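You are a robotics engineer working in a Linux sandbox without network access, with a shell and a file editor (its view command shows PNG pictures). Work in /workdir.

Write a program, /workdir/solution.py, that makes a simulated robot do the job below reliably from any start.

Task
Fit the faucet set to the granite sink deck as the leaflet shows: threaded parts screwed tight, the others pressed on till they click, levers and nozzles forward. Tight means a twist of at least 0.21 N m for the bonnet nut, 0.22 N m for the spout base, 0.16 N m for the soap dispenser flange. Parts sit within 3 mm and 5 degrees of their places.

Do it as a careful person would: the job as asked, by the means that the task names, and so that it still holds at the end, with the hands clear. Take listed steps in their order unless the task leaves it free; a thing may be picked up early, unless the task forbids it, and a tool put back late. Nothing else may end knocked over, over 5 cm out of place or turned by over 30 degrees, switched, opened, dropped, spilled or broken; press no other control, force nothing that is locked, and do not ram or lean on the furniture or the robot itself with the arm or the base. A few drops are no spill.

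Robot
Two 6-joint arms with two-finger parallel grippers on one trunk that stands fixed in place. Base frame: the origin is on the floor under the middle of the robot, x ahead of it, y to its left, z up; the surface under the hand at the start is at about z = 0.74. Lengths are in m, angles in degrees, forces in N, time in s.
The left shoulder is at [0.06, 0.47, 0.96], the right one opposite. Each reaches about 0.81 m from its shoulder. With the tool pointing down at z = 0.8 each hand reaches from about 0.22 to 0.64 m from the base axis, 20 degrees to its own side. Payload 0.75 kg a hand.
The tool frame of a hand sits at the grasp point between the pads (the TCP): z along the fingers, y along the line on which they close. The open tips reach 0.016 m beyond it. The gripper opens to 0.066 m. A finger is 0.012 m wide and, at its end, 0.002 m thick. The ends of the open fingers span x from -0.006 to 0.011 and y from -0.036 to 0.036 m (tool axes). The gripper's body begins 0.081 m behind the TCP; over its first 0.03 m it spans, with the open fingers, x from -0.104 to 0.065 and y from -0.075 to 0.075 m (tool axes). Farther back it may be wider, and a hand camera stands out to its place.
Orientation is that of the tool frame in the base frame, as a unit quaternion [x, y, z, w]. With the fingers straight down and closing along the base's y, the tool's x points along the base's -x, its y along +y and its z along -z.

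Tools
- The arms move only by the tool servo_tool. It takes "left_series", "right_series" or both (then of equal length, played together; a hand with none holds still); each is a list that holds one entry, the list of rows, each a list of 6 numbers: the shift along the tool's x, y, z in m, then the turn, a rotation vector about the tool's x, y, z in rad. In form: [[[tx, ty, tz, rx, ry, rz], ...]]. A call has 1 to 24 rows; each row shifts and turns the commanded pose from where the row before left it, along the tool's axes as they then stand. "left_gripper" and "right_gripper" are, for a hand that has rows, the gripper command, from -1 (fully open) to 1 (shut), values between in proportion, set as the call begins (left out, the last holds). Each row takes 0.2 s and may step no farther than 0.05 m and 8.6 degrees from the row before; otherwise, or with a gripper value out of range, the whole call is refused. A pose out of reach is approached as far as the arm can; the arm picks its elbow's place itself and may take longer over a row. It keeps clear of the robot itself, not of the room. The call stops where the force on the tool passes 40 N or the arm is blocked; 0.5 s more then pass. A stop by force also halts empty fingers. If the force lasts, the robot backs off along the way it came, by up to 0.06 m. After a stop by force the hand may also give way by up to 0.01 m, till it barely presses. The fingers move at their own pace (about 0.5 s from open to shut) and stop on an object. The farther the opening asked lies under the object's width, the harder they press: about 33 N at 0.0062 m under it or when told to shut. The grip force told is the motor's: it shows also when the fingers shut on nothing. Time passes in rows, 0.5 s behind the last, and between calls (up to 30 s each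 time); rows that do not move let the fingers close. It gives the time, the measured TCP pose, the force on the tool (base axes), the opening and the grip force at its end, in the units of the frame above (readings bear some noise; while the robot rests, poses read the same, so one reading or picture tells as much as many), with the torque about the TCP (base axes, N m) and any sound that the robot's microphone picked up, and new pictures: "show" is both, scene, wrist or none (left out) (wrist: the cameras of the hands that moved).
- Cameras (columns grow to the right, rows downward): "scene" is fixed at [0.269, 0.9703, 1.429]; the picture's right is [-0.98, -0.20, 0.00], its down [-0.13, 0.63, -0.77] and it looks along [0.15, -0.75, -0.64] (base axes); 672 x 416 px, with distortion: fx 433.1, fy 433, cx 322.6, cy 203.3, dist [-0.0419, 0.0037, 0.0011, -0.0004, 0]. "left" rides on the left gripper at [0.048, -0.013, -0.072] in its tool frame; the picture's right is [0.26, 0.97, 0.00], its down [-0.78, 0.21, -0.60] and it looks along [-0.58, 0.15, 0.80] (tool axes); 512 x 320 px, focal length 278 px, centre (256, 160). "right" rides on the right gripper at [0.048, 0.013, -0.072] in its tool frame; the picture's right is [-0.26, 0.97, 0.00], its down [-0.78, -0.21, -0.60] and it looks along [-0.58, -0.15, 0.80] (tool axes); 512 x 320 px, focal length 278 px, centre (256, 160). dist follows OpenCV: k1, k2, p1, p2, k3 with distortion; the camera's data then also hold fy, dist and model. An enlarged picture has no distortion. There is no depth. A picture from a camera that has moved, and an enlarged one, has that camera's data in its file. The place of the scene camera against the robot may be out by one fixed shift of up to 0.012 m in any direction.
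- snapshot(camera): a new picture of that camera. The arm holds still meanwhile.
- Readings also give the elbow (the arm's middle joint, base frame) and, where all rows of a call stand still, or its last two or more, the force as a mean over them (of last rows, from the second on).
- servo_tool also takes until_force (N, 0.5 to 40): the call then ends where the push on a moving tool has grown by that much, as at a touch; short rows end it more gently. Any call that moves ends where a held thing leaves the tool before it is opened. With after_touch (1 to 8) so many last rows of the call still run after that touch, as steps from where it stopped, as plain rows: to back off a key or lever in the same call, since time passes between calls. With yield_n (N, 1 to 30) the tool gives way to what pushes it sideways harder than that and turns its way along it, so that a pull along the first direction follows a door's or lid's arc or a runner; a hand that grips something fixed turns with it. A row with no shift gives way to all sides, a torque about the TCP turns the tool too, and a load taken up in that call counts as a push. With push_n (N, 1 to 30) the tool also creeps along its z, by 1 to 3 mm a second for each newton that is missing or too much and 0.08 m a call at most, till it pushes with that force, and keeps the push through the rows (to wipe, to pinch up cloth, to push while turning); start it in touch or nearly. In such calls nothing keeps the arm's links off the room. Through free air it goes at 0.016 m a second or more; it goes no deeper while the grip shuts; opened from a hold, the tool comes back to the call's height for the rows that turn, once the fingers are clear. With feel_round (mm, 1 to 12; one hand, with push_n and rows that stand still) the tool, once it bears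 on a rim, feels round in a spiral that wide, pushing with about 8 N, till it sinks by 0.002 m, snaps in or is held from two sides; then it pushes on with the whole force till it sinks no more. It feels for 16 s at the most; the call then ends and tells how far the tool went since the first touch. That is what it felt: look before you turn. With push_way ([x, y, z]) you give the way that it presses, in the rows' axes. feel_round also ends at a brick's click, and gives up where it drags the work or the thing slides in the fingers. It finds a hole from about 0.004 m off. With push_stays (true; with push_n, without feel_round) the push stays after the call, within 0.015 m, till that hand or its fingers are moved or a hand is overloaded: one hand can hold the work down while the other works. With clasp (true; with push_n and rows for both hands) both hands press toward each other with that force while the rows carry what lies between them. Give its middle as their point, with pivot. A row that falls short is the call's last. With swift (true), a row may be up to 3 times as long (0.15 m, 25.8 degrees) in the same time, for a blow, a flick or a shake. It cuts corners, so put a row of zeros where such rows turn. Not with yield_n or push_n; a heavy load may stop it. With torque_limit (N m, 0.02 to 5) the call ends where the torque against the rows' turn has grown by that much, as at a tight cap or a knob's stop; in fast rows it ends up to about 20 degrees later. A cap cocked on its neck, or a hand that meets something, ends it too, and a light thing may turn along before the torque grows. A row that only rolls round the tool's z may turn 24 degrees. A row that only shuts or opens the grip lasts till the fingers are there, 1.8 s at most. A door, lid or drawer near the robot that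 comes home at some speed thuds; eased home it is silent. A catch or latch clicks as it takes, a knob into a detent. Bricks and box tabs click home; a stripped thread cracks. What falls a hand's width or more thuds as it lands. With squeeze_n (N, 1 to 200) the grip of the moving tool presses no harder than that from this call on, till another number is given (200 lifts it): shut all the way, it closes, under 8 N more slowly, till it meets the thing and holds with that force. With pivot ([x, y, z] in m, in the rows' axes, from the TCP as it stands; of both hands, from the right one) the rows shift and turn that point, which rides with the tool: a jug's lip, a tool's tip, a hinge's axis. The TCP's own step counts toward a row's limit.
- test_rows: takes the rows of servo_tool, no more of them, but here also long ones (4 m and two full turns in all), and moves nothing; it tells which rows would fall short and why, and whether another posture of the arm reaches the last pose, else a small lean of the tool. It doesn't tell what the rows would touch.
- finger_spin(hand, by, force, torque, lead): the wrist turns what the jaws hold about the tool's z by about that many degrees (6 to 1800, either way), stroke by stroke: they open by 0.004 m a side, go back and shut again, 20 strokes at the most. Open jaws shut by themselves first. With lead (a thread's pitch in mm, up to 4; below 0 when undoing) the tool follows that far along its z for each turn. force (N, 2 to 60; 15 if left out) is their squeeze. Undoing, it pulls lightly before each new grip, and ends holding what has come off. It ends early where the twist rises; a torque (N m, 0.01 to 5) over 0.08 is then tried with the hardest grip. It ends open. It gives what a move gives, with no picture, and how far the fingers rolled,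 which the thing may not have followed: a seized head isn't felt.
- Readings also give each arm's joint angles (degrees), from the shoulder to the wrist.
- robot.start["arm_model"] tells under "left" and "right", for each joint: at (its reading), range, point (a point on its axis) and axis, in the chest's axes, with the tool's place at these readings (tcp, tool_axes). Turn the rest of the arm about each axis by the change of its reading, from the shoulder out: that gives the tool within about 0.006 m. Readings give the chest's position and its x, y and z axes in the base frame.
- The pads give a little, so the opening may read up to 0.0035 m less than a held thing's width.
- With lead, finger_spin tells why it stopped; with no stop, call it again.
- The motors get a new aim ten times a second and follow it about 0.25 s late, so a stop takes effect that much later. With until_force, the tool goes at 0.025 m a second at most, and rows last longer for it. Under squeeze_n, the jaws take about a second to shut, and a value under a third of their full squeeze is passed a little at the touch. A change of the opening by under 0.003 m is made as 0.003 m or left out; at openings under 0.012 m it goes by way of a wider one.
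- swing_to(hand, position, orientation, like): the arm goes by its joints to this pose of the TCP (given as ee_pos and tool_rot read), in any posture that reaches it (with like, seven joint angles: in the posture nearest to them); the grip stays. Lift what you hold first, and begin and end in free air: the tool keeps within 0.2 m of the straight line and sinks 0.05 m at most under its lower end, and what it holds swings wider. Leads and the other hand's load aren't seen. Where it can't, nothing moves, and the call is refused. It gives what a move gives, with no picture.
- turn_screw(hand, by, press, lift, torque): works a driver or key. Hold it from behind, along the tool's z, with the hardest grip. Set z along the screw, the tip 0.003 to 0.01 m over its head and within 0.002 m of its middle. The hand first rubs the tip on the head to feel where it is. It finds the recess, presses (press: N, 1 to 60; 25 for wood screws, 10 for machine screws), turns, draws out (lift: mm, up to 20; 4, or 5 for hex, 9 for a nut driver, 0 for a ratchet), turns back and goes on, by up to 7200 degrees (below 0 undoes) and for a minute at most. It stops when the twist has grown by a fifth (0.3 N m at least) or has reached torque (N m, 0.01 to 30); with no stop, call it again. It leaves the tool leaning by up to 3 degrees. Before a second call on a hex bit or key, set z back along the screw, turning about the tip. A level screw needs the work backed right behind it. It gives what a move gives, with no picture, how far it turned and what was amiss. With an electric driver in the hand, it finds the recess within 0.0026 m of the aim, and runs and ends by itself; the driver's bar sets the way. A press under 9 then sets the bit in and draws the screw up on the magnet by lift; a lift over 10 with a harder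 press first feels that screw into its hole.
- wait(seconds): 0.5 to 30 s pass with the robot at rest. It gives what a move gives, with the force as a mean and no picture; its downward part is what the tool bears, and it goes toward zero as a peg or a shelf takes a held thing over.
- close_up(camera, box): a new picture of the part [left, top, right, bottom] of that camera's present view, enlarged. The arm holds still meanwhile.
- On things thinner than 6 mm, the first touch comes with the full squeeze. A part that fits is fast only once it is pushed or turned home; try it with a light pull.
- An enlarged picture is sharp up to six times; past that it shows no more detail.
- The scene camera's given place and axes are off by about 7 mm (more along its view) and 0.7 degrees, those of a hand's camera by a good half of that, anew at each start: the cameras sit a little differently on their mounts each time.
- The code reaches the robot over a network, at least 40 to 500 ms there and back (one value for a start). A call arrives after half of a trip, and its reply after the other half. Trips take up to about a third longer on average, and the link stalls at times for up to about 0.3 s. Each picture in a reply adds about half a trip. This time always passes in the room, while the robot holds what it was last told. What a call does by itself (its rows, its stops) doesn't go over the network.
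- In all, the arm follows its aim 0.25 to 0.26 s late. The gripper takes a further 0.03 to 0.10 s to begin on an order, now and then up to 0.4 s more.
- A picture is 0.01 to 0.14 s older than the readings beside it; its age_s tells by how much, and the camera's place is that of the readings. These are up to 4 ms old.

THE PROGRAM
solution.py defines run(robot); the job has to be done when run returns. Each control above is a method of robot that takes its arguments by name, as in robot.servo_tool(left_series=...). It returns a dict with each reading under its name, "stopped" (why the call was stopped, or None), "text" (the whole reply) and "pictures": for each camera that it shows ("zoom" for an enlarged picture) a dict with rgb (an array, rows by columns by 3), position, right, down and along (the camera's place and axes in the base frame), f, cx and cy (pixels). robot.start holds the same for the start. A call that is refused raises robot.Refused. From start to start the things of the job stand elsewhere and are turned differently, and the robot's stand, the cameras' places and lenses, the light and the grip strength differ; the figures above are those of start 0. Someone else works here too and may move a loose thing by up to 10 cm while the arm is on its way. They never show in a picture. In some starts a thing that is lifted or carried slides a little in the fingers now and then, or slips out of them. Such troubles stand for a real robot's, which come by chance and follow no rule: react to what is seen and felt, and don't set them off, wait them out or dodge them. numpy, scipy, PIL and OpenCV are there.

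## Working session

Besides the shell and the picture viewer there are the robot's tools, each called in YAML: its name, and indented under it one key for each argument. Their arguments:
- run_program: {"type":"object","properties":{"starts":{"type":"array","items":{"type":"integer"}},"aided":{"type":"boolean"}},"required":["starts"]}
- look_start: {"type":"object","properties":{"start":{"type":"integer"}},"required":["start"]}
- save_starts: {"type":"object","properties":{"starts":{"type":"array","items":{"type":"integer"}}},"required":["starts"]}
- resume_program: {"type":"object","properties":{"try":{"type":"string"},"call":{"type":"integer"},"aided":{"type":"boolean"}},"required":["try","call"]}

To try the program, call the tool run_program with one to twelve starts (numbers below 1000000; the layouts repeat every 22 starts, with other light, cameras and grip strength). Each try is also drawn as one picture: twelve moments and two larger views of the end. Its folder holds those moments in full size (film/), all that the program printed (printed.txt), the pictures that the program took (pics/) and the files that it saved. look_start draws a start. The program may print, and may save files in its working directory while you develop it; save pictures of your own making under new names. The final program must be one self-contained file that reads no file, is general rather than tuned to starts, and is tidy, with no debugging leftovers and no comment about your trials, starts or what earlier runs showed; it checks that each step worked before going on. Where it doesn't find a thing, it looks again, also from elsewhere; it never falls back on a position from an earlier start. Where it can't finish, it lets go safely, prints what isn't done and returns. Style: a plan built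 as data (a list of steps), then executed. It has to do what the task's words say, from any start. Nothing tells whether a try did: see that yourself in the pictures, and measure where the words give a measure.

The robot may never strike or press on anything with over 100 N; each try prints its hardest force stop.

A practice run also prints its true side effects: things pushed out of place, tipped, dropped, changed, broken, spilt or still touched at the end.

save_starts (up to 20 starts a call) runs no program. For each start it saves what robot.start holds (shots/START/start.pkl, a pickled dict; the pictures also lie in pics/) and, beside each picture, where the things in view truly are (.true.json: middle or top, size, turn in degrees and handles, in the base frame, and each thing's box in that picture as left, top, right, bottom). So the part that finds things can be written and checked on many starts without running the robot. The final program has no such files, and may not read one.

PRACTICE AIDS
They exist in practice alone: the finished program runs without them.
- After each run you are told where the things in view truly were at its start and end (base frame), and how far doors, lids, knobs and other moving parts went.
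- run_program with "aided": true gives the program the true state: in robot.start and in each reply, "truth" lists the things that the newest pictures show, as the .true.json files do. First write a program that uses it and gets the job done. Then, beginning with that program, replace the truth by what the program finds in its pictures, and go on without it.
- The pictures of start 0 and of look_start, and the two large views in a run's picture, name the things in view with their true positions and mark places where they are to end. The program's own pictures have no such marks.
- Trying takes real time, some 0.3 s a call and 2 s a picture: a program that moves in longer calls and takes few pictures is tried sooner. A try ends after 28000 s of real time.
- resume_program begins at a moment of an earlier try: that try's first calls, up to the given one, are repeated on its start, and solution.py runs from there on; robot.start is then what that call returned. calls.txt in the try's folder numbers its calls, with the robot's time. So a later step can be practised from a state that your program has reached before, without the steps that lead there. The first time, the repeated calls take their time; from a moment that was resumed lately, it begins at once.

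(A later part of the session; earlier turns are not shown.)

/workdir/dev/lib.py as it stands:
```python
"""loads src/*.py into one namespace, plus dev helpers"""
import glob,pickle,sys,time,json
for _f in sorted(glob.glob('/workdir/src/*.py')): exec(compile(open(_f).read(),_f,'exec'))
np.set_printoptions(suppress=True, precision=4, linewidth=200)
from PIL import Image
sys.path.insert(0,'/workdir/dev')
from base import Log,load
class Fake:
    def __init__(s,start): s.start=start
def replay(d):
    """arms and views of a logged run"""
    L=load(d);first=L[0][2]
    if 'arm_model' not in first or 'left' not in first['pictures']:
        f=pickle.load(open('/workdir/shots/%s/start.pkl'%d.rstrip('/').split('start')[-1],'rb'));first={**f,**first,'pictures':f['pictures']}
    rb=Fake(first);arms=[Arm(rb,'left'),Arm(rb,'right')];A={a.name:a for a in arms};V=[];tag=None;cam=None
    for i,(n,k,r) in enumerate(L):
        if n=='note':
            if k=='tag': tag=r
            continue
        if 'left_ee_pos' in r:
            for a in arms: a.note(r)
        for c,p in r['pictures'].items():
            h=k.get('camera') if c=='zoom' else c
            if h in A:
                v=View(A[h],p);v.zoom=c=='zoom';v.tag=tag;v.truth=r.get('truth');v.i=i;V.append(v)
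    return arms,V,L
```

```bash
cd /workdir; cat src/80_fitter.py
```

```text
# ---------------------------------------------------------------- fitting parts to the deck

TWIST_FRICTION = 0.1


class Fitter(Surveyor):
    """Sets parts into their seats, fastens them and checks them."""

    def follow_deck(self, views, point, others=()):
        """Corrects the place of the deck and of all on it by views of a point's surroundings; returns the correction."""
        error, score = locate(self.scene.assembly(), np.eye(4), views, (2, 2, 1.2, 0.15, 0.15, 0.4), shift(*point), others)
        if 0 < score < FOUND:
            raise Lost("the deck is not where it was")
        moved = shift(*apply(error, point[None])[0]) @ turn(2, heading(error)) @ shift(*-point)
        self.scene.move_deck(moved)
        return moved

    def seated(self, step, thing):
        """The pose of a part in its seat, turned as it is now."""
        home = self.home(step)
        return home @ turn(2, heading(inverse(home) @ thing.pose))

    def in_line(self, step, thing):
        """Whether a part is on its station, and so straight that a push can bring it home."""
        offset = np.linalg.norm((thing.pose - self.home(step))[:2, 3])
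        return offset < 4 * MM and angle_between(thing.pose[:3, 2], UP) < (16 if step.ring else 5) * DEG

    def headroom(self, step):
        """Height over its seat from which a part is clear of all that stands at its station."""
        home = self.home(step)
        return max(apply(thing.pose, thing.shape.surface)[:, 2].max() for thing in self.scene.things
                   if not thing.loose and np.linalg.norm((thing.pose - home)[:2, 3]) < 0.01) - home[2, 3]

    def line_up(self, step, goal):
        """Brings the load near its seat, and returns the goal as seen from there."""
        arm, mouth = self.arm, shift(z=self.headroom(step)) @ goal
        rim = apply(mouth, lathe((14, -8), (14, 0), (7, 0), sides=12)[0].reshape(-1, 3))
        self.travel(self.lookout(self.places_near(mouth @ inverse(self.hold), (20, 35, 50, 65)), rim, margin=1), show="wrist")
        view = arm.view()
        self.measure_hold()
        return self.follow_deck([view, view.enlarged(rim)], mouth[:3, 3], [(self.load.shape, view.tool @ self.hold)]) @ goal

    def enter(self, step, seat):
        """Feels for the mouth of the seat with light touches, and returns the tool's seated pose as felt, or None."""
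        arm, top, entry = self.arm, self.headroom(step), (step.entry - step.seat) * MM
        inside = ((step.entry + step.slides) / 2 - step.seat) * MM
        stops = np.r_[top + 0.018, np.linspace(top + 0.01, entry + 0.004, 2 + int((top - entry) / 0.008))]
        spots = np.stack(np.meshgrid(*[np.linspace(-5, 5, 21) * MM] * 2), -1)
        chance, spot = np.exp(-0.5 * (spots ** 2).sum(-1) / (1.3 * MM) ** 2), np.zeros(2)
        for _ in range(5):
            aim = shift(*spot) @ seat
            for height in stops:
                arm.glide(shift(z=height) @ aim, step=0.006)
                if (arm.pose - arm.target)[2, 3] > 6 * MM:
                    break
                arm.learn_trim((0.7, 0.7, 0.5))
            tried = (arm.pose - seat)[:2, 3]
            if self.press(aim, 8, inside - 1.2 * MM) < inside:
                return shift(*(arm.pose - seat)[:2, 3]) @ seat
            chance *= 1 - 0.85 * np.exp(-(((spots - tried) ** 2).sum(-1) / (1.3 * MM) ** 2) ** 2)
            spot = spots.reshape(-1, 2)[ndimage.gaussian_filter(chance, 2).argmax()]
            arm.push = 0
            arm.glide(shift(z=top + 0.024) @ aim)
        return None

    def sight_load(self, point):
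        """Finds where the load is against the deck near a point, from both hands at once."""
        arm, load = self.arm, self.load
        pose, views = arm.pose @ self.squash @ self.hold, []
        for watcher in self.arms:
            view = watcher.view().enlarged(point + corners(load.shape) * [1, 1, 0] + np.outer([0, 1] * 4, [0, 0, -0.02]))
            error, score = locate(self.scene.assembly(), np.eye(4), [view], (2, 2, 2, 0.1, 0.1, 0.1), shift(*point), [(load.shape, pose)])
            views += [view.within(error)] * bool(score > FOUND)
        seen, score = locate(load.shape, pose, views, (1.5, 1.5, 1.5, 2, 2, 0.1), others=self.scene.around(point, load))
        if score > FOUND:
            self.hold = inverse(arm.pose) @ seen @ inverse(pose) @ arm.pose @ self.hold

    def drop(self, step, goal):
        """Centres a ring just over its stud and lets it fall. Pushed on, it would tip in the fingers and jam."""
        arm, idle, ring = self.arm, self.arms[self.arm is self.arms[0]], self.load
        parked, watching = idle.goal, shift(0.34, 0.36 * idle.side, 1.06)
        idle.journey(idle.legs([idle.solve(watching @ hand_down(math.atan2(*(goal - watching)[1::-1, 3]), 25 * DEG))]))
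        goal = shift(z=(step.entry + 4) * MM) @ self.line_up(step, shift(z=-step.entry * MM) @ goal)
        slack = (self.grip.width - 1.2) * MM - arm.gap
        if slack > 2 * MM:
            arm.set_gap(self.grip.shut * MM + slack)
        for height in (14, 7, 2):
            arm.glide(shift(z=height * MM) @ goal @ inverse(self.hold), step=0.006)
            arm.learn_trim((0.6, 0.6, 0.5))
        self.sight_load(goal[:3, 3])
        arm.creep(shift(*goal[:3, 3] - (arm.pose @ self.hold)[:3, 3]) @ arm.pose)
        self.let_go()
        ring.pose = self.home(step)
        idle.journey(idle.legs([parked]))
        return True

    def face(self, goal):
        """Turns the load about its axis until it points as the goal does; returns the turn."""
        arm, turned = self.arm, np.eye(4)
        for _ in range(3):
            self.measure_hold()
            pose = arm.pose @ self.hold
            error = heading(inverse(pose) @ goal)
            if abs(error) < 1.2 * DEG:
                break
            fix = about(shift(*pose[:3, 3]), turn(2, error))
            arm.glide(fix @ arm.target, step=0.003, show="wrist")
            turned = fix @ turned
        return turned

    def press(self, seat, force, depth=-1):
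        """Pushes straight down until the tool is below the depth or sinks no more; returns its height over the seat.

        What the tool stays behind its command is asked of the joints as a force, so that the push does not slant.
        """
        arm = self.arm
        now, trim, clicks = arm.pose[2, 3] - seat[2, 3], arm.trim, arm.clicks
        height = min(arm.target[2, 3] - seat[2, 3] - arm.push * arm.give, now)
        for _ in range(40):
            before, limit = now, now - 0.003 - force * arm.give
            height = max(height - 0.004 - min(arm.push, 4) * arm.give, limit)
            level = max(height, now - 0.003)
            arm.learn_trim((0.55, 0.55, 0))
            arm.push = (level - height) / arm.give + 0.1
            arm.glide(shift(z=level) @ seat, step=0.003)
            now = arm.pose[2, 3] - seat[2, 3]
            if arm.cut_short or arm.clicks > clicks or now < depth or height == limit and before - now < 0.4 * MM:
                break
        arm.trim = trim
        self.feel_load()
        return now

    def pull_off(self):
        """Pulls the load straight up until its catch lets go."""
        arm, start = self.arm, self.arm.target
        for arm.push in range(-4, -37, -4):
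            arm.glide(shift(z=0.003) @ start, step=0.003)
            if arm.cut_short or (arm.pose - start)[2, 3] > 0.008:
                break
        arm.push = 0

    def stroke(self, pose):
        """The least and the greatest angle by which the hand can go round a part at this pose."""
        arm, hand, relief = self.arm, self.scene.hand, self.scene.relief(self.load)
        angles = np.arange(-130, 131, 5) * DEG
        tools = pose @ turn(2, angles) @ inverse(self.hold)
        q = arm.solve(tools, arm.goal)
        free = arm.comfortable(q) & np.isfinite(relief.crowding(apply(tools, hand.points(self.grip.gap)), hand.margins))
        smooth = np.abs(np.diff(q, axis=0)).max(1) < 16 * DEG
        low = high = len(angles) // 2
        while high - low < 24:
            ways = [(abs(q[new, 5]), new) for new, link in ((low - 1, low - 1), (high + 1, high))
                    if 0 <= new < len(angles) and free[new] and smooth[link]]
            if not ways:
                break
            low, high = min(low, min(ways)[1]), max(high, min(ways)[1])
        return angles[low], angles[high]

    def screw(self, step, seat):
        """Turns the load home stroke by stroke, then tightens it in small steps; returns the twist reached."""
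        arm = self.arm
        self.press(seat, 3)
        arm.ease()
        pose = shift(z=2 * MM) @ seat @ self.hold
        low, high = self.stroke(pose)
        period = 2 * math.pi / self.grip.sides if self.grip.sides else 5 * DEG

        def go_round(start, end, height=0.0, pace=7.5 * DEG, **options):
            angles = np.linspace(start, end, int(abs(end - start) / pace) + 2)[1:]
            arm.play(arm.through(shift(z=height) @ pose @ turn(2, angles) @ inverse(self.hold)), **options)

        def regrip(start, end):
            arm.fingers(self.grip.gap)
            if not arm.aim_known:
                arm.swing(arm.solve(pose @ turn(2, start) @ inverse(self.hold), arm.goal))
            go_round(start, end)
            arm.learn_trim((0.5, 0.5, 0.5))
            arm.fingers(0)
            return end

        angle, turned, twists = 0.0, 0.0, None
        while turned < 5.5 * 2 * math.pi:
            if angle < low + DEG or not arm.aim_known:
                angle = regrip(angle, angle + (high - angle + DEG) // period * period)
            elif twists is None:
                go_round(angle, low, -1.5 * MM, 6 * DEG, rest=0, torque_limit=0.15)
                reached = heading(inverse(pose) @ arm.pose @ self.hold) if arm.cut_short else low
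                angle, turned, twists = reached, turned + max(angle - reached, 5 * DEG), [] if arm.cut_short else None
            else:
                go_round(angle, angle - 3 * DEG, -MM, rest=1)
                angle, twists = angle - 3 * DEG, twists + [arm.torque[2] - TWIST_FRICTION]
                if twists[-1] > 1.7 * step.twist or len(twists) > 12 and max(twists) > 1.15 * step.twist:
                    return max(twists)
                if len(twists) > 12:
                    twists = None
        raise Failed("the thread does not take")

    def insert(self, step, goal):
        """Sets the load into the mouth of its seat, and returns the tool's seated pose."""
        self.arm.clicks = 0
        for _ in range(3):
            goal = self.line_up(step, goal)
            seat = self.enter(step, goal @ inverse(self.hold))
            if seat is not None:
                return self.face(goal) @ seat if family(step.part) in KEYED else seat
        raise Failed(f"the {step.part} does not go in")

    def fasten(self, step, seat):
        """Screws or presses the load home and lets go of it; returns whether it was felt or heard to get fast."""
        arm, twist = self.arm, 0.0
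        if step.twist:
            twist = self.screw(step, seat)
        else:
            if arm.clicks < 1 or not step.clicks:
                self.press(seat, step.push, -12 * MM)
            arm.ease()
        self.let_go()
        return twist >= step.twist and (arm.clicks > 0 or not step.clicks)

    def fasten_again(self, step, thing):
        """Presses on the top of a part that is not home yet, or else takes hold of it anew."""
        if family(step.part) not in TOPS:
            move = self.router.regrasp(thing, bool(step.twist))
            self.aim_at(thing, move)
            self.grab(thing, move)
            return self.fasten(step, shift(z=(self.home(step) - thing.pose)[2, 3]) @ self.arm.target) or not step.twist
        top = apply(thing.pose, thing.shape.surface)[:, 2].max() - thing.shape.high[2] - self.home(step)[2, 3]
        thing.pose = self.seated(step, thing)
        move = self.router.push_on(thing)
        self.use(move.arm)
        arm = self.arm
        self.follow_deck([self.look_at(thing, shift(z=top) @ thing.pose @ move.grasp)], thing.middle, [(thing.shape, shift(z=top) @ thing.pose)])
        seat = self.seated(step, thing) @ move.grasp
        arm.set_gap(move.grip.gap)
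        self.travel(shift(z=top + 0.03) @ seat)
        arm.approach(shift(z=top + 2 * MM) @ seat, -UP)
        self.press(seat, step.push, -6 * MM)
        arm.ease()
        arm.glide(shift(z=top + 0.03) @ seat)
        return True

    def straighten(self, step, thing):
        """Turns a part in its seat towards the front."""
        move = self.router.next_turn(thing, self.home(step))
        if self.aim_at(thing, move):
            self.grab(thing, move)
            arm, start, angle = self.arm, self.arm.target, heading(inverse(thing.pose) @ move.pose)
            angles = np.linspace(0, angle, int(abs(angle) / (4 * DEG)) + 3)[1:]
            arm.play(arm.through(about(thing.pose, turn(2, angles)) @ start), show="wrist")
            self.face(move.pose)
            self.let_go()

    def inspect(self, step, thing, tool):
        """Finds the pose of a part on its station, if it can from near a tool pose."""
        view = self.look_at(thing, tool)
        self.follow_deck([view], thing.pose[:3, 3], [(thing.shape, thing.pose)])
        expected = self.seated(step, thing)
        details = corners(thing.shape) if thing.shape.radius < 0.08 else np.array(list(itertools.product((-0.02, 0.02), (-0.02, 0.02), (0, 0.06))))
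        views, others = [view, view.enlarged(apply(expected, details))], self.scene.around(thing.middle, thing)
        spread = (0.4, 0.4, 3, 0.7, 0.7, 1 if self.router.grasps(thing).round else 10)
        pose, score = locate(thing.shape, expected, views, spread, expected, others)
        if step.ring:
            cocked = shift(z=16 * MM) @ expected
            pose, score = max((pose, score), locate(thing.shape, cocked, views, (1, 1, 4, 11, 11, 0.1), cocked, others, tries=6), key=lambda fit: fit[1])
        if score < FOUND:
            raise Lost(f"the {step.part} is not on its station")
        thing.pose = pose

    def check(self, step, thing):
        """Looks at a part on its station, and returns its height over its seat and its turn from forward."""
        try:
            self.inspect(step, thing, self.arm.target)
        except Lost:
            self.inspect(step, thing, None)
        home = self.home(step)
        return (thing.pose - home)[2, 3], heading(inverse(home) @ thing.pose) if family(step.part) in KEYED else 0.0
```

```bash
cd /workdir; cat src/85_deck.py src/90_job.py; cat dev/sim.py dev/simall.sh
```

```text
# ---------------------------------------------------------------- making room behind the deck

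HANDLES = ("air gap body", "cap", "cover", "soap stud", "holder")
AWKWARD = 5.0
ASTRAY = 40 * MM


def swung(deck, side, distance):
    """The deck's pose once the foot on one side has come forward by a distance, while the other has stayed."""
    return about(deck @ shift(0, -side * DECK_FOOT), turn(2, side * np.sign(deck[0, 0]) * distance / (2 * DECK_FOOT))) @ deck


class Shifter(Fitter):
    """Slides the deck forward, end by end, when it keeps the hands from a part behind it, and back again later."""

    def __init__(self, robot):
        super().__init__(robot)
        self.deck_place, self.returns_left = None, 6

    def under(self, deck, things, margin):
        """The things that the deck would meet or cover at a pose."""
        return [thing for thing in things
                if (np.abs(apply(inverse(deck) @ thing.pose, thing.shape.sparse)) < [0.047 + margin, 0.244, 0.068]).all(1).any()]

    def fits(self, *decks):
        fixtures = self.scene.of_kind(*FIXTURES)
        return not any(self.under(deck, fixtures, 0.01) or abs(heading(inverse(self.deck_place) @ deck)) > 20 * DEG for deck in decks)

    def on_deck_at(self, deck):
        return [thing.moved(deck @ inverse(self.scene.deck.pose)) for thing in self.scene.on_deck()]

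    def pull_for(self, thing):
        """The side to pull first, and the deck's pose then and in the end, to get at a part; None if that is not called for."""
        scene, grasps, deck = self.scene, self.router.grasps(thing), self.scene.deck.pose

        def awkwardness(pose):
            relief = scene.relief(thing, things=scene.of_kind(*FIXTURES) + self.on_deck_at(pose))
            return min(grasps.rate(arm, thing.pose, relief, AWKWARD).min() for arm in self.arms)

        if thing.middle[0] < deck[0, 3] + 0.05 or awkwardness(deck) < AWKWARD:
            return None
        enough = min(awkwardness(shift(-0.25) @ deck) + 1, AWKWARD)
        pulls = itertools.combinations_with_replacement(np.arange(0, 0.121, 0.02), 2)
        for (short, long), side in itertools.product(sorted(pulls, key=lambda pull: sum(pull) + 0.6 * pull[1])[1:], (1, -1)):
            halfway = swung(deck, side, long)
            end = swung(halfway, -side, short)
            if self.fits(halfway, end) and awkwardness(end) < enough:
                return side, swung(halfway, side, 0.008), shift(-0.008) @ end
        return None

    def way_back(self):
        """The side to push and the deck's pose then, if it is astray and nothing lies behind it any more."""
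        deck = self.scene.deck.pose
        behind = self.under(shift(0.08) @ self.deck_place, [thing for thing in self.scene.things if thing.is_part], 0.08)
        feet = np.array([[0, DECK_FOOT, 0], [0, -DECK_FOOT, 0]])
        astray = (apply(self.deck_place, feet) - apply(deck, feet))[:, 0]
        side = 1 - 2 * astray.argmax()
        back = swung(deck, side, -astray.max())
        if astray.max() < ASTRAY or not self.returns_left or not self.fits(back) or any(thing.middle[0] > deck[0, 3] for thing in behind):
            return None
        self.returns_left -= 1
        return side, back, back

    def drag(self, side, pose):
        """Takes the deck by a thing on one side, and swings it to a pose."""
        scene, deck = self.scene, self.scene.deck.pose
        handles = [thing for thing in scene.on_deck() if thing.kind in HANDLES and side * (inverse(deck) @ thing.pose)[1, 3] > 0]
        move, handle = min(((self.router.drag(handle, pose @ inverse(deck)), handle) for handle in handles), key=MERIT)
        if move.cost >= HOPELESS:
            return False
        self.use(move.arm)
        self.follow_deck([self.look_at(handle, handle.pose @ move.grasp)], handle.middle)
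        self.grab(handle, move)
        pivot, angle = scene.deck.pose @ shift(0, -side * DECK_FOOT), heading(inverse(deck) @ pose)
        motions = about(pivot, turn(2, np.linspace(0, angle, int(abs(angle) / (0.6 * DEG)) + 2)[1:]))
        self.arm.play(self.arm.through(motions @ self.arm.target))
        lag = (self.arm.pose - self.arm.target)[:3, 3] * [1, 1, 0]
        scene.move_deck(shift(*lag) @ motions[-1])
        self.arm.glide(shift(*lag) @ self.arm.target)
        self.let_go()
        return True

    def make_room(self, thing, steps):
        """Shifts the deck as far as it is needed to get at a part, after clearing away the parts in front of it."""
        scene = self.scene
        if self.deck_place is None:
            self.deck_place = scene.deck.pose
        shifting = self.pull_for(thing) or self.way_back()
        if not shifting:
            return False
        side, halfway, end = shifting
        for _ in range(12):
            ahead = [other for other in scene.things if other.is_part and (other.middle - scene.deck.middle)[0] < 0]
            in_the_way = self.under(halfway, ahead, 0.018) + self.under(end, ahead, 0.018)
            if not in_the_way:
                break
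            move = self.router.clear_away(in_the_way[0], [*self.on_deck_at(shift(-0.02) @ halfway), *self.on_deck_at(shift(-0.02) @ end)])
            if self.pick_up(in_the_way[0], move):
                self.set_down(move.pose)
        if in_the_way or not self.drag(side, halfway):
            return False
        self.survey(steps)
        return True
# ---------------------------------------------------------------- the job

ATTEMPTS = 6
HEIGHT_TOLERANCE = 3 * MM
TURN_TOLERANCE = 2.5 * DEG
LOCKED_TURN_TOLERANCE = 4.2 * DEG


class Job(Shifter):
    """Works through a plan, and starts a step over when it goes wrong."""

    def __init__(self, robot, plan):
        super().__init__(robot)
        self.troubles = (Failed, robot.Refused, ArithmeticError, LookupError, ValueError, cv2.error)
        self.to_do = list(plan)

    def part_for(self, step):
        things = [thing for thing in self.scene.of_kind(step.part) if thing.loose]
        if not things:
            raise Lost(f"the {step.part} can't be found")
        return min(things, key=lambda thing: np.linalg.norm((thing.pose - self.home(step))[:3, 3]))

    def mount(self, step, thing, latched=False):
        """Brings a part to its station, by as many moves as that takes, and fastens it; returns whether it got fast."""
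        for _ in range(8):
            move = self.router.next_move(thing, shift(z=step.entry * step.ring * MM) @ self.home(step), step)
            if self.aim_at(thing, move):
                self.grab(thing, move)
                if latched:
                    self.pull_off()
                self.lift()
                if move.final and step.ring:
                    return self.drop(step, move.pose)
                if move.final:
                    return self.fasten(step, self.insert(step, move.pose))
                self.set_down(move.pose)
                latched = False
        raise Failed(f"the {step.part} can't be brought to its station")

    def finish(self, step, thing, fast):
        """Checks a part on its station, and presses, turns or refits it until it sits right."""
        presses = 0
        for _ in range(14):
            height, turned = self.check(step, thing)
            if step.swivels and abs(turned) > TURN_TOLERANCE:
                self.straighten(step, thing)
            elif abs(turned) > LOCKED_TURN_TOLERANCE or not self.in_line(step, thing):
                fast = self.mount(step, thing, latched=step.clicks)
            elif fast and height < HEIGHT_TOLERANCE + presses * MM:
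                return
            elif presses < 3:
                fast, presses = self.fasten_again(step, thing), presses + 1
            else:
                break
        raise Failed(f"the {step.part} does not sit right")

    def fit(self, step):
        for _ in range(6):
            if not self.make_room(self.part_for(step), self.to_do):
                break
        thing = self.part_for(step)
        self.finish(step, thing, not self.in_line(step, thing) and self.mount(step, thing))
        thing.pose, thing.loose = self.seated(step, thing), False

    def free_hand(self):
        """Takes the hand away from the work, and leaves on the table what it holds."""
        arm = self.arm
        arm.push = 0
        if self.load and not self.load.loose:
            self.let_go()
        elif self.load:
            self.set_down(self.router.aside(arm, self.load, self.hold))
        else:
            arm.fingers(max(arm.gap, (1 - arm.grip) / 2 * GRIP_OPEN))
            arm.glide(self.standoff(arm.target), step=0.008)

    def carry_out(self):
        """Fits the parts one by one; those that it could not fit stay in to_do."""
        failures, surveyed = 0, False
        while self.to_do and failures < ATTEMPTS:
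            step = self.to_do[0]
            try:
                if failures:
                    self.free_hand()
                if not surveyed:
                    self.survey(self.to_do)
                surveyed = True
                self.fit(step)
                print(f"{step.part} fitted at the {step.station}")
                self.to_do, failures = self.to_do[1:], 0
            except self.troubles as trouble:
                print(f"{step.part}: {trouble}")
                failures, surveyed = failures + 1, False

    def withdraw(self):
        """Lets go of everything and parks the arm."""
        for action in [self.free_hand] * bool(self.to_do) + [self.park]:
            try:
                action()
            except self.troubles as trouble:
                print(trouble)


def run(robot):
    job = Job(robot, PLAN)
    job.carry_out()
    job.withdraw()
    print("Not done: " + ", ".join(step.part for step in job.to_do) if job.to_do else "All parts are fitted.")
"""offline kinematic robot for checking routes: python3 dev/sim.py START..."""
import sys;sys.path.insert(0,'/workdir/dev')
import lib,traceback
from lib import *
def fmt(x,k=1000,n=0): return '['+' '.join(f'{v*k:.{n}f}' for v in np.ravel(x))+']'
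class Rb:
    class Refused(Exception): pass
    def __init__(s,start): s.start=start
N=dict(calls=0,rows=0,pics=0)
class G: W=None
def play(self,path,rest=2,show='none',**o):
    self.reply=None
    if not len(path): return
    self.goal=path[-1]
    assert not np.isnan(path).any()
    self.read=self.goal;N['calls']+=1;N['rows']+=len(path)+rest;N['pics']+=show!='none';self.cut_short=False;self.aim_known=True
    bad=~((np.array(path)>self.limits[:,0]-5*DEG)&(np.array(path)<self.limits[:,1]+[5*DEG,1.5*DEG,5*DEG,5*DEG,5*DEG,5*DEG])).all()
    if bad: print('   LIMITS',np.degrees(path[-1]))
Arm.play=play
Arm.swing=lambda s,q:play(s,[q]) or True
Arm.view=lambda s:None
Arm.creep=lambda s,t:None
def fingers(s,gap,**o):
    s.set_gap(gap);s.gap=gap if gap>0.001 and gap!=.047 else G.W.pending
Arm.fingers=fingers
_sg=Arm.set_gap
def sg(s,g):
    _sg(s,g)
    if not G.W.load and g>0 and g!=.047: s.gap=g
Arm.set_gap=sg
class Sim(Job):
    log=[]
    def survey(s,steps):
        if s.failed: raise SystemExit
    def free_hand(s): s.failed=True
    def sight(s,t,v): pass
    def measure_hold(s): pass
    def follow_deck(s,*a): return np.eye(4)
    def look_at(s,thing,tool=None):
        super().look_at(thing,tool);v=s.arm.sample.with_gap(GRIP_OPEN);P=apply(thing.pose,thing.shape.sparse)
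        vis=v.within(v.tool@inverse(s.arm.target)).shows(P,s.scene.around(thing.middle,thing)).mean()
        if vis<.6: s.log.append(f'(look{vis:.1f})')
    def grab(s,thing,move):
        s.pending=move.grip.width*MM;s.log.append(('' if thing.kind==s.step.part else f'[{thing.kind}]')+f'{move.arm.name[0]}{move.cost:.0f}'+('' if move.final else '>'));super().grab(thing,move)
    def drag(s,side,pose):
        d=s.scene.deck.pose;r=super().drag(side,pose);s.log.append(f'(DRAG {side} {fmt((pose-d)[:2,3])} {heading(inverse(s.deck_place)@pose)/DEG:.0f} {r})');return r
    def line_up(self,step,goal):
        arm, mouth = self.arm, shift(z=self.headroom(step)) @ goal
        rim = apply(mouth, lathe((14, -8), (14, 0), (7, 0), sides=12)[0].reshape(-1, 3))
        t=self.lookout(self.places_near(mouth @ inverse(self.hold), (20, 35, 50, 65)), rim, margin=1);self.travel(t)
        v=arm.sample.with_gap(arm.gap);vis=v.within(v.tool@inverse(t)).shows(rim,[(self.load.shape,t@self.hold)]).mean()
        if vis<.5: self.log.append(f'(vis{vis:.1f})')
        # straight glide to the mouth must be free
        rel=self.scene.relief(self.load,.33);top=shift(z=.018)@mouth@inverse(self.hold)
        if not self.clear(np.linspace(arm.goal,arm.solve(top,arm.goal),8),rel,1): self.log.append('(GLIDE)')
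        if step.ring: return goal
        for h in np.linspace(self.headroom(step)+.018,0,12):
            T=shift(z=h)@goal@inverse(self.hold);arm.glide(T)
            if not arm.comfortable(arm.goal): self.log.append('(UNCOMF)');break
        return goal
    def enter(s,step,seat): return seat
    def sight_load(s,p):
        for a in s.arms:
            v=a.sample.with_gap(GRIP_OPEN);P=p+corners(s.load.shape)
            if a is not s.arm and (not a.comfortable(a.goal) or not v.within(v.tool@inverse(a.target)).shows(P).all()): s.log.append('(WATCH)')
    def fasten(s,step,seat):
        s.arm.glide(seat)
        if step.twist:
            lo,hi=s.stroke(shift(z=2*MM)@seat@s.hold)
            if hi-lo<100*DEG: s.log.append(f'(str{(hi-lo)/DEG:.0f})')
        th=s.load;s.let_go()
        if family(step.part) in TOPS:
            try:
                m=s.router.push_on(th);a=math.degrees(math.acos(-m.grasp[2,2]))
                if a>25: s.log.append(f'(top{a:.0f})')
            except Failed: s.log.append('(NOTOP)')
        return True
    def check(s,step,thing):
        s.look_at(thing,s.arm.target)
        return 0,heading(inverse(s.home(step))@thing.pose) if family(step.part) in KEYED else 0
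    def fit(s,step):
        s.log=[];t=time.time();s.step=step
        try: super().fit(step)
        except Exception as e:
            s.log.append('<'+' '.join(f.name for f in traceback.extract_tb(e.__traceback__)[1:])+'>')
            if not isinstance(e,Failed): traceback.print_exc()
            if SKIP:
                s.log.append(f'!!!! {e}');s.load=None;th=s.part_for(step);th.pose,th.loose=s.home(step),False
                s.arm.goal=s.arm.read=s.arm.solve(shift(0.22, 0.55 * s.arm.side, 1.12) @ hand_down(0, 0))
            else: raise
        finally:
            if len(s.log)>1 or time.time()-t>8 or int(s.log[0][1:])>9: print(f'{step.part}: {" ".join(s.log)} {time.time()-t:.0f}s',end='; ',flush=True)
SKIP=True
lib.print=lambda *a:None if 'fitted' in a[0] else print('\n  !!',*a)
def load_scene(W,d):
    W.scene.table,T=pickle.load(open(f'/workdir/runs/{d}/things.pkl','rb'))
    for k,p,l in T: W.scene.add(k,p,l)
    if not W.scene.of_kind('rails'): W.scene.add('rails',W.scene.of_kind('tray')[0].pose,True)
    W.scene.area=np.vstack([apply(t.pose,t.shape.sparse)[:,:2] for t in W.scene.things if t.kind!='sprayer'])
def world(d,upto=0):
    if isinstance(d,int): d=D[d]
    n=int(d.split('start')[-1])%22
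    W=G.W=Sim(Rb(pickle.load(open(f'/workdir/shots/{n if n<20 else 0}/start.pkl','rb'))),PLAN);W.failed=False
    load_scene(W,d)
    for W.arm in W.arms: W.park()
    for s in PLAN[:upto]:
        t=W.part_for(s);t.pose=W.home(s);t.loose=False
    W.to_do=W.to_do[upto:]
    return W
D=sorted([d.split('/')[-2] for d in glob.glob('/workdir/runs/03[12]_*/things.pkl')],key=lambda d:int(d.split('start')[1]))
if __name__=='__main__':
  for d in sys.argv[1:]:
    d,_,u=d.partition(':');W=world(int(d) if d.isdigit() else d,int(u or 0))
    print('\n==',d,end=' ');t=time.time()
    try: W.carry_out()
    except SystemExit: pass
    print(N['calls'],'calls',round(time.time()-t),'s');N.update(calls=0,rows=0,pics=0)
#!/bin/bash
cd /workdir; a=("$@"); n=${#a[@]}; h=$(( (n+1)/2 ))
OMP_NUM_THREADS=1 timeout 560 python3 dev/sim.py "${a[@]:0:h}" > tmp/simA.txt 2>&1 &
OMP_NUM_THREADS=1 timeout 560 python3 dev/sim.py "${a[@]:h}" > tmp/simB.txt 2>&1; wait; cat tmp/simA.txt tmp/simB.txt | grep -v '^$' | sed -E 's/ [0-4]s;/;/g'
```

```bash
cd /workdir; cat src/40_scene.py src/72_survey.py
```

```text
# ---------------------------------------------------------------- what is where

FIXTURES = ("tray", "rails", "stand", "leaflet")
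# The robot's own body fills the space up to this x and z.
BODY = (0.185, 0.835)


@dataclass(eq=False)
class Thing:
    kind: str
    shape: Shape
    pose: np.ndarray
    loose: bool = False

    @property
    def middle(self):
        return apply(self.pose, self.shape.middle[None])[0]

    @property
    def is_part(self):
        return self.loose and self.kind not in FIXTURES

    def moved(self, motion):
        return Thing(self.kind, self.shape, motion @ self.pose, self.loose)

    def overlaps(self, other):
        """Whether much of one of the two lies in the same space as the other."""
        mine, theirs = (apply(thing.pose, thing.shape.sparse) for thing in (self, other))
        reach, share = (20 * MM, 0.1) if other.kind == "leaflet" else (6 * MM, 0.3)
        return (cKDTree(theirs).query(mine)[0] < reach).sum() > share * min(len(mine), len(theirs))


def box_points(*limits):
    """A coarse grid over the faces of a box."""
    grid = np.array(list(itertools.product(*[np.linspace(low, high, (high - low) // 17 + 2) for low, high in limits])))
    return grid[np.isclose(grid[..., None], limits).any((1, 2))]


class Hand:
    """Points on the gripper, each with the index of the margin that it has to keep from things."""

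    def __init__(self):
        grid = np.stack(np.meshgrid(*[np.linspace(0, 1, 24)] * 3), -1).reshape(-1, 3)
        u, v, w = grid[((grid == 0) | (grid == 1)).any(1)].T[..., None]
        finger = np.vstack([sum(share * ((1 - u) * ((1 - v) * level[0] + v * level[1]) + u * ((1 - v) * level[2] + v * level[3]))
                                for share, level in ((1 - w, piece[:4]), (w, piece[4:]))) for piece in FINGER])
        tip = np.vstack([FINGER[0][:4], thinned(finger[finger[:, 2] > -8 * MM], 3.5 * MM)])
        root = thinned(finger[finger[:, 2] <= -8 * MM], 8 * MM)
        boxes = [((-22, 22), (-76, 76), (-103, -71)), ((22, 44), (-16, 16), (-92, -78)), ((-118, -68), (-24, 24), (-142, -97)),
                 ((-68, -22), (-20, 20), (-135, -108)), ((-42, 22), (-34, 34), (-230, -103))]
        cube = np.array(list(itertools.product((-8, 0, 8), repeat=3))) @ [[0.26, 0.97, 0], [-0.78, 0.21, -0.6], [-0.58, 0.15, 0.8]]
        self.finger = np.vstack([tip, root])
        self.body = np.vstack([box_points(*box) for box in boxes] + [(cube + [53.5, -14.5, -80]) * [1, side, 1] for side in (1, -1)]) * MM
        self.margins = np.r_[np.tile(np.repeat([0, 1], [len(tip), len(root)]), 2), np.full(len(self.body), 2)]

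    def points(self, gap):
        finger = self.finger + [0, gap / 2, 0]
        return np.vstack([finger, finger * [1, -1, 1], self.body])


class Relief:
    """Height maps of the things on the table, grown by several margins."""

    CELL, CORNER, SIZE = 1.5 * MM, np.array([0.1, -0.85]), (620, 1160)

    def __init__(self, table, things, caution):
        self.table, self.margins = table, np.maximum(np.array([1.5, 4.5, 9, 18]) * caution, 1.5 * (caution > 0)) * MM
        heights = np.zeros(self.SIZE, np.float32)
        heights[:round((BODY[0] - self.CORNER[0]) / self.CELL)] = BODY[1]
        for thing in things:
            points = apply(thing.pose, thing.shape.surface)
            np.maximum.at(heights, self.cells(points), points[:, 2] - 3 * MM * (thing.kind in FIXTURES))
        heights = cv2.morphologyEx(heights, cv2.MORPH_CLOSE, np.ones((5, 5)))
        self.maps = np.array([margin + cv2.dilate(heights, cv2.getStructuringElement(
            cv2.MORPH_ELLIPSE, (2 * round(margin / self.CELL) + 1,) * 2)) for margin in self.margins])

    def cells(self, points):
        cells = np.clip(((points[..., :2] - self.CORNER) / self.CELL).astype(int), 0, np.array(self.SIZE) - 1)
        return cells[..., 0], cells[..., 1]

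    def touches(self, points, margins):
        """Which points come closer to a thing than their margins."""
        return points[..., 2] < self.maps[(margins, *self.cells(points))]

    def crowding(self, points, margins, dip=0.5 * MM):
        """For each set of points: infinite if it hits something, else growing as it comes near things.

        The fingertips may be aimed into the table by the dip, since the arm gives way.
        """
        lowest = (points[..., 2] - self.margins[margins] - dip * (margins > 0)).min(-1) + self.margins[0] - self.table
        cost = 0.1 * np.sqrt(self.touches(points, margins + 1).sum(-1)) + np.maximum(1 - lowest / (2 * MM), 0)
        return np.where(self.touches(points, margins).any(-1) | (lowest < -dip), np.inf, cost)


class Scene:
    """The things on the table, those that are lost from sight, its height, and points that span an area that is sure to be table."""

    def __init__(self):
        self.shapes, self.hand = build_shapes(), Hand()
        self.things, self.unseen, self.table, self.area = [], [], TABLE, None

    def add(self, kind, pose, loose=False):
        self.things.append(Thing(kind, self.shapes[kind], pose, loose))
        return self.things[-1]

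    def of_kind(self, *kinds):
        return [thing for thing in self.things if thing.kind in kinds]

    @property
    def deck(self):
        return self.of_kind("deck")[0]

    def on_deck(self):
        return [thing for thing in self.things if not thing.loose]

    def move_deck(self, motion):
        for thing in self.on_deck():
            thing.pose = motion @ thing.pose

    def assembly(self):
        return Group([(thing.shape, thing.pose) for thing in self.on_deck()])

    def relief(self, without=None, caution=1.0, things=None):
        bottom = apply(without.pose, without.shape.surface)[:, 2].min() if without else self.table
        things = [thing for thing in things or self.things + self.unseen if thing is not without]
        return Relief(np.clip(bottom, self.table - 1.5 * MM, self.table), things, caution)

    def around(self, point, *without):
        """(shape, pose) of the things that may hide a point."""
        return [(thing.shape, thing.pose) for thing in self.things
                if thing not in without and np.linalg.norm(thing.middle - point) < thing.shape.radius + 0.12]
# ---------------------------------------------------------------- surveying the table

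HEADROOM = 0.215
RECOGNISED = 0.27


class Surveyor(Handler):
    """Looks over the whole table, and finds the deck and the parts."""

    def home(self, step):
        return self.scene.deck.pose @ shift(0, STATIONS[step.station] * MM, step.seat * MM)

    def outlooks(self, arm, targets, tilts, sweep):
        """Tool poses high over the table from which the camera looks at the targets, as far as the arm can take them."""
        count = len(targets)
        tools, eyes, sights = self.cameras(arm, self.random.uniform(-sweep, sweep, count), self.random.uniform(*tilts, count))
        body = apply(tools, self.scene.hand.points(GRIP_OPEN))
        distance = (HEADROOM + 0.025 + eyes[:, 2] - body[..., 2].min(1)) / np.maximum(-sights[:, 2], 0.1)
        places = targets - distance[:, None] * sights - eyes
        tools = shift(*places.T) @ tools
        q, ahead = arm.solve(tools), body[..., 0] + places[:, :1]
        farthest = np.where(np.abs(places[:, 1] + 0.38) < 0.1, 0.78, 0.68)
        return tools[arm.comfortable(q) & (np.abs(q[:, 0]) < 100 * DEG) & (q[:, 2] < 145 * DEG) & (places[:, 1] * arm.side > -0.12)
                     & (distance < 0.62) & (ahead.max(1) < farthest) & (ahead.min(1) > 0.08)]

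    def viewpoints(self, arm, varied):
        """Tool poses that look steeply down on all of an arm's side; if varied, also slanting ones for the calibration."""
        grid = np.array(list(itertools.product(np.arange(0.24, 0.77, 0.04), np.arange(-0.08, 0.7, 0.04) * arm.side, [TABLE])))
        grid = grid[grid[:, 1] > -0.56]
        chosen = []
        for x, y, tilt in itertools.product((0.38, 0.58), (-0.03, 0.15, 0.33), (-25, 5, 30)) if varied else ():
            chosen += list(self.outlooks(arm, np.tile([x, y * arm.side, TABLE], (150, 1)), (tilt - 14, tilt + 14), 120)[:1])
        offered = np.concatenate([self.outlooks(arm, grid, (-60, 0), 180) for _ in range(6)])
        worth = np.array([arm.sample.within(arm.sample.tool @ inverse(tool)).shows(grid) * unit(tool[:3, 3] + 0.07 * UP - grid)[:, 2] ** 8
                          for tool in [*chosen, *offered]])
        seen, worth = 0.05 + worth[:len(chosen)].sum(0), worth[len(chosen):]
        for _ in range(9 if varied else 13):
            best = np.log(seen + worth).sum(1).argmax()
            chosen.append(offered[best])
            seen, worth[best] = seen + worth[best], 0
        return chosen

    def tour(self, varied=False):
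        """Views of the whole table from both hands."""
        views = []
        for arm in sorted(self.arms, key=lambda arm: arm is not self.arm):
            self.use(arm)
            arm.set_gap(GRIP_OPEN)
            relief = self.scene.relief()
            tools = [tool for tool in self.viewpoints(arm, varied) if self.clear(arm.solve(tool)[None], relief)]
            while tools:
                nearest = np.abs(arm.solve(np.array(tools)) - arm.goal).max(1).argmin()
                self.travel(tools.pop(nearest), show="wrist", rest=3)
                views.append(arm.view())
        return views

    def calibrate(self):
        """Finds the errors of the arms and the height of the table; returns the views taken and the points seen in them."""
        calibration, self.scene.table = Calibration(self.arms), TABLE + HEADROOM - 0.02
        for self.arm in self.arms:
            self.park()
        for _ in range(3):
            for view in self.tour(varied=True):
                calibration.add(view)
            if calibration.adjust():
                heights = calibration.points[:, 2] - DECK_HEIGHT
                self.scene.table = np.median(heights[np.abs(heights - TABLE) < 0.014])
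                return calibration.views, calibration.points
        raise Failed("the cameras can't be calibrated")

    def find_deck(self, overview, views):
        scene, deck = self.scene, self.scene.shapes["deck"]
        if not scene.things:
            scene.add("deck", np.eye(4))
            for kind, y in STATIONS.items():
                scene.add(kind, shift(y=y * MM))
        rough = [confirm(deck, pose, views, (3, 3, 1, 0.1, 0.1, 1))
                 for pose in overview.search(deck, turned(deck, shift(z=DECK_HEIGHT), math.pi), 3)]
        moved = max(rough, key=MERIT)[1] @ turn(2, [0, math.pi]) @ inverse(scene.deck.pose)
        merit, moved = max((confirm(scene.assembly(), pose, views, (2, 2, 1, 0.01, 0.01, 0.5), count=10) for pose in moved), key=MERIT)
        if merit < RECOGNISED:
            raise Lost("the deck can't be found")
        scene.move_deck(moved)
        scene.table = scene.deck.pose[2, 3] - DECK_HEIGHT

    def find_leaflet(self, points):
        """Puts a board through the feature points that rise behind the deck."""
        offsets = points - self.scene.deck.middle
        points = near = points[(np.abs(offsets - [0.25, 0, 0.13]) < [0.19, 0.4, 0.15]).all(1)]
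        for limit in (0.05, 0.02, 0.008, 0.004):
            if len(near) < 20:
                return
            middle = near.mean(0)
            normal = np.linalg.svd(near - middle, full_matrices=False)[2][2]
            near = points[np.abs((points - middle) @ normal) < limit]
        normal *= np.sign(normal[2])
        pose = shift(*middle) @ turn(2, math.atan2(-normal[1], -normal[0])) @ turn(1, -math.acos(normal[2]))
        across = np.percentile(apply(inverse(pose), near)[:, 1], [3, 97]).mean()
        self.scene.add("leaflet", pose @ shift((self.scene.table - middle[2]) / pose[2, 0], across), loose=True)

    def candidates(self, kind, overview, oddness):
        """Poses at which a kind of thing may be, each with how unusual it is."""
        shape, found = self.scene.shapes[kind], []
        if kind in ("tray", "stand"):
            return [(pose, 0) for pose in overview.search(shape, turned(shape, np.eye(4), math.pi), 3)]
        if family(kind) in SLOTS:
            holder, x, y, z = SLOTS[family(kind)]
            slots = [thing.pose @ turn(2, end) @ shift(-x * MM, side * MM, z * MM) for thing in self.scene.of_kind(holder)
                     for end in (0, math.pi) for side in {y, -y}]
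            found = [(slot @ turn(2, yaw * DEG), 0) for slot in slots for yaw in (range(-48, 49, 6) if kind == "spout" else [0])]
        for poses, odd in self.lying(kind) if oddness or not found else ():
            found += [(pose, odd) for pose in overview.search(shape, poses, 5)] if odd <= oddness else []
        return found

    def lying(self, kind):
        """For each way that a part can rest: its poses at all headings, and how unusual it is."""
        shape = self.scene.shapes[kind]
        for rest, oddness in rest_poses(kind, shape):
            period = 2 * math.pi if family(kind) in KEYED or abs(rest[2, 2]) < 0.99 else math.pi / 3 if kind == "nut" else 0
            yield turned(shape, rest, period), oddness

    def on_top(self, kind, overview):
        """Offers of the poses in which a part may have fallen on the deck, the tray or the stand."""
        scene, shape, offers = self.scene, self.scene.shapes[kind], []
        for top, (poses, _) in itertools.product(scene.of_kind("deck", "tray", "stand"), self.lying(kind)):
            height = top.pose[2, 3] + top.shape.high[2] - scene.table
            found = [Thing(kind, shape, pose) for pose in overview.search(shape, shift(z=height) @ poses, 60)]
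            found = [thing for thing in found if (np.abs(apply(inverse(top.pose), thing.middle[None])[0, :2]) < top.shape.high[:2]).all()]
            offers += [(kind, thing.pose, 2) for thing in found
                       if not any(thing.overlaps(other) for other in scene.on_deck() if other is not top)][:3]
        return offers

    def recognise(self, wanted, views, offers):
        """Adds the wanted kinds to the scene at the offered (kind, pose, oddness) that match best; returns those still wanted."""
        scene, rated = self.scene, []
        for kind, pose, oddness in offers:
            shape = scene.shapes[kind]
            others = scene.around(apply(pose, shape.middle[None])[0])
            lean = 0.05 if pose[2, 2] > 0.999 and kind != "spout" else 1.5
            fits = [confirm(shape, pose, views, (2.5, 2.5, 1, lean, lean, 4), others)]
            if kind == "sprayer" and fits[0][0] > 0.17:
                fits += [confirm(shape, rolled, views, (3, 3, 1, 6, 6, 4), others) for rolled in fits[0][1] @ turn(2, SPINS[::6])]
            merit, pose = max(fits, key=MERIT)
            thing, holders = Thing(kind, shape, pose, True), ["tray", "stand"] if oddness > 1 else SLOTS.get(family(kind), [])[:1]
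            gain = merit - 0.03 * oddness - RECOGNISED
            if gain > 0:
                rivals = [other for other in scene.things if other.kind not in holders and (other.loose or oddness < 2)]
                rated.append((gain - sum(0.2 if other.kind == "leaflet" else 1 for other in rivals if thing.overlaps(other)), thing))
        places = []
        for gain, thing in sorted(rated, key=MERIT, reverse=True):
            place = next((place for place in places if thing.overlaps(next(iter(place.values()))[1])), None)
            if place is not None:
                place.setdefault(thing.kind, (gain, thing))
            elif gain > 0:
                places.append({thing.kind: (gain, thing)})
        gains = np.reshape([max(place.get(kind, [0])[0], 0) for kind in wanted for place in places], (len(wanted), len(places)))
        chosen = {row: places[column][wanted[row]][1] for row, column in zip(*linear_sum_assignment(gains, maximize=True)) if gains[row, column]}
        scene.things += chosen.values()
        return [kind for row, kind in enumerate(wanted) if row not in chosen]

    def on_station(self, step):
        """Offers of the poses in which a part may have been left on its station."""
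        yaws = SPINS[::3] if family(step.part) in KEYED else SPINS[:12:3] if step.part == "nut" else [0]
        poses = [shift(z=rise * MM) @ turn(2, yaw) for rise in np.arange(0, step.entry - step.seat + 4, 4) for yaw in yaws]
        if step.ring:
            poses += [shift(z=(step.entry + 1) * MM) @ turn(2, yaw) @ shift(-12 * MM) @ turn(1, tilt * DEG) @ shift(14 * MM)
                      for yaw in SPINS[::6] for tilt in (15, 22, 29, 36)]
        return [(step.part, self.home(step) @ pose, 2) for pose in poses]

    def find_all(self, views, steps, points=None):
        """Finds the deck, the tray, the stand and the parts for the steps anew; returns the kinds that it could not find."""
        scene, overview, parts = self.scene, Overview(views, self.scene.table), [step.part for step in steps]
        known = [thing for thing in scene.things + scene.unseen if thing.is_part]
        earlier = [(thing.kind, thing.pose, 0) for thing in known]
        scene.things = [thing for thing in scene.things if not thing.loose or thing.kind == "leaflet"]
        scene.unseen = known
        self.find_deck(overview, views)
        if points is not None:
            self.find_leaflet(points)
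        self.recognise(["tray", "stand"], views, [(kind, *offer) for kind in ("tray", "stand") for offer in self.candidates(kind, overview, 0)])
        overview.blot_out([thing for thing in scene.things if thing.shape.radius > 0.1])
        parts = self.recognise(parts, views, [offer for offer in earlier if offer[0] != steps[0].part])
        for oddness in (1,) if earlier else (0, 1):
            offers = [(kind, *offer) for kind in sorted(set(parts)) for offer in self.candidates(kind, overview, oddness)]
            offers += [offer for offer in earlier + self.on_station(steps[0]) if offer[0] in parts] if earlier else []
            parts = self.recognise(parts, views, offers)
        if earlier and steps[0].part in parts:
            parts = self.recognise(parts, views, self.on_top(steps[0].part, Overview(views, scene.table)))
        scene.things += [Thing("rails", scene.shapes["rails"], thing.pose, True) for thing in scene.of_kind("tray")]
        scene.unseen = [thing for thing in known if thing.kind in parts and not any(map(thing.overlaps, scene.of_kind(thing.kind)))]
        return parts

    def survey(self, steps):
        """Looks over the table, and again from other places while a part for the steps is missing."""
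        scene = self.scene
        views, points = (self.tour(), None) if scene.things else self.calibrate()
        for _ in range(2):
            if not self.find_all(views, steps, points):
                break
            views, points = views + self.tour(), None
        else:
            self.find_all(views, steps)
        if scene.area is None:
            scene.area = np.vstack([apply(thing.pose, thing.shape.sparse)[:, :2] for thing in scene.things if thing.kind != "sprayer"])
```

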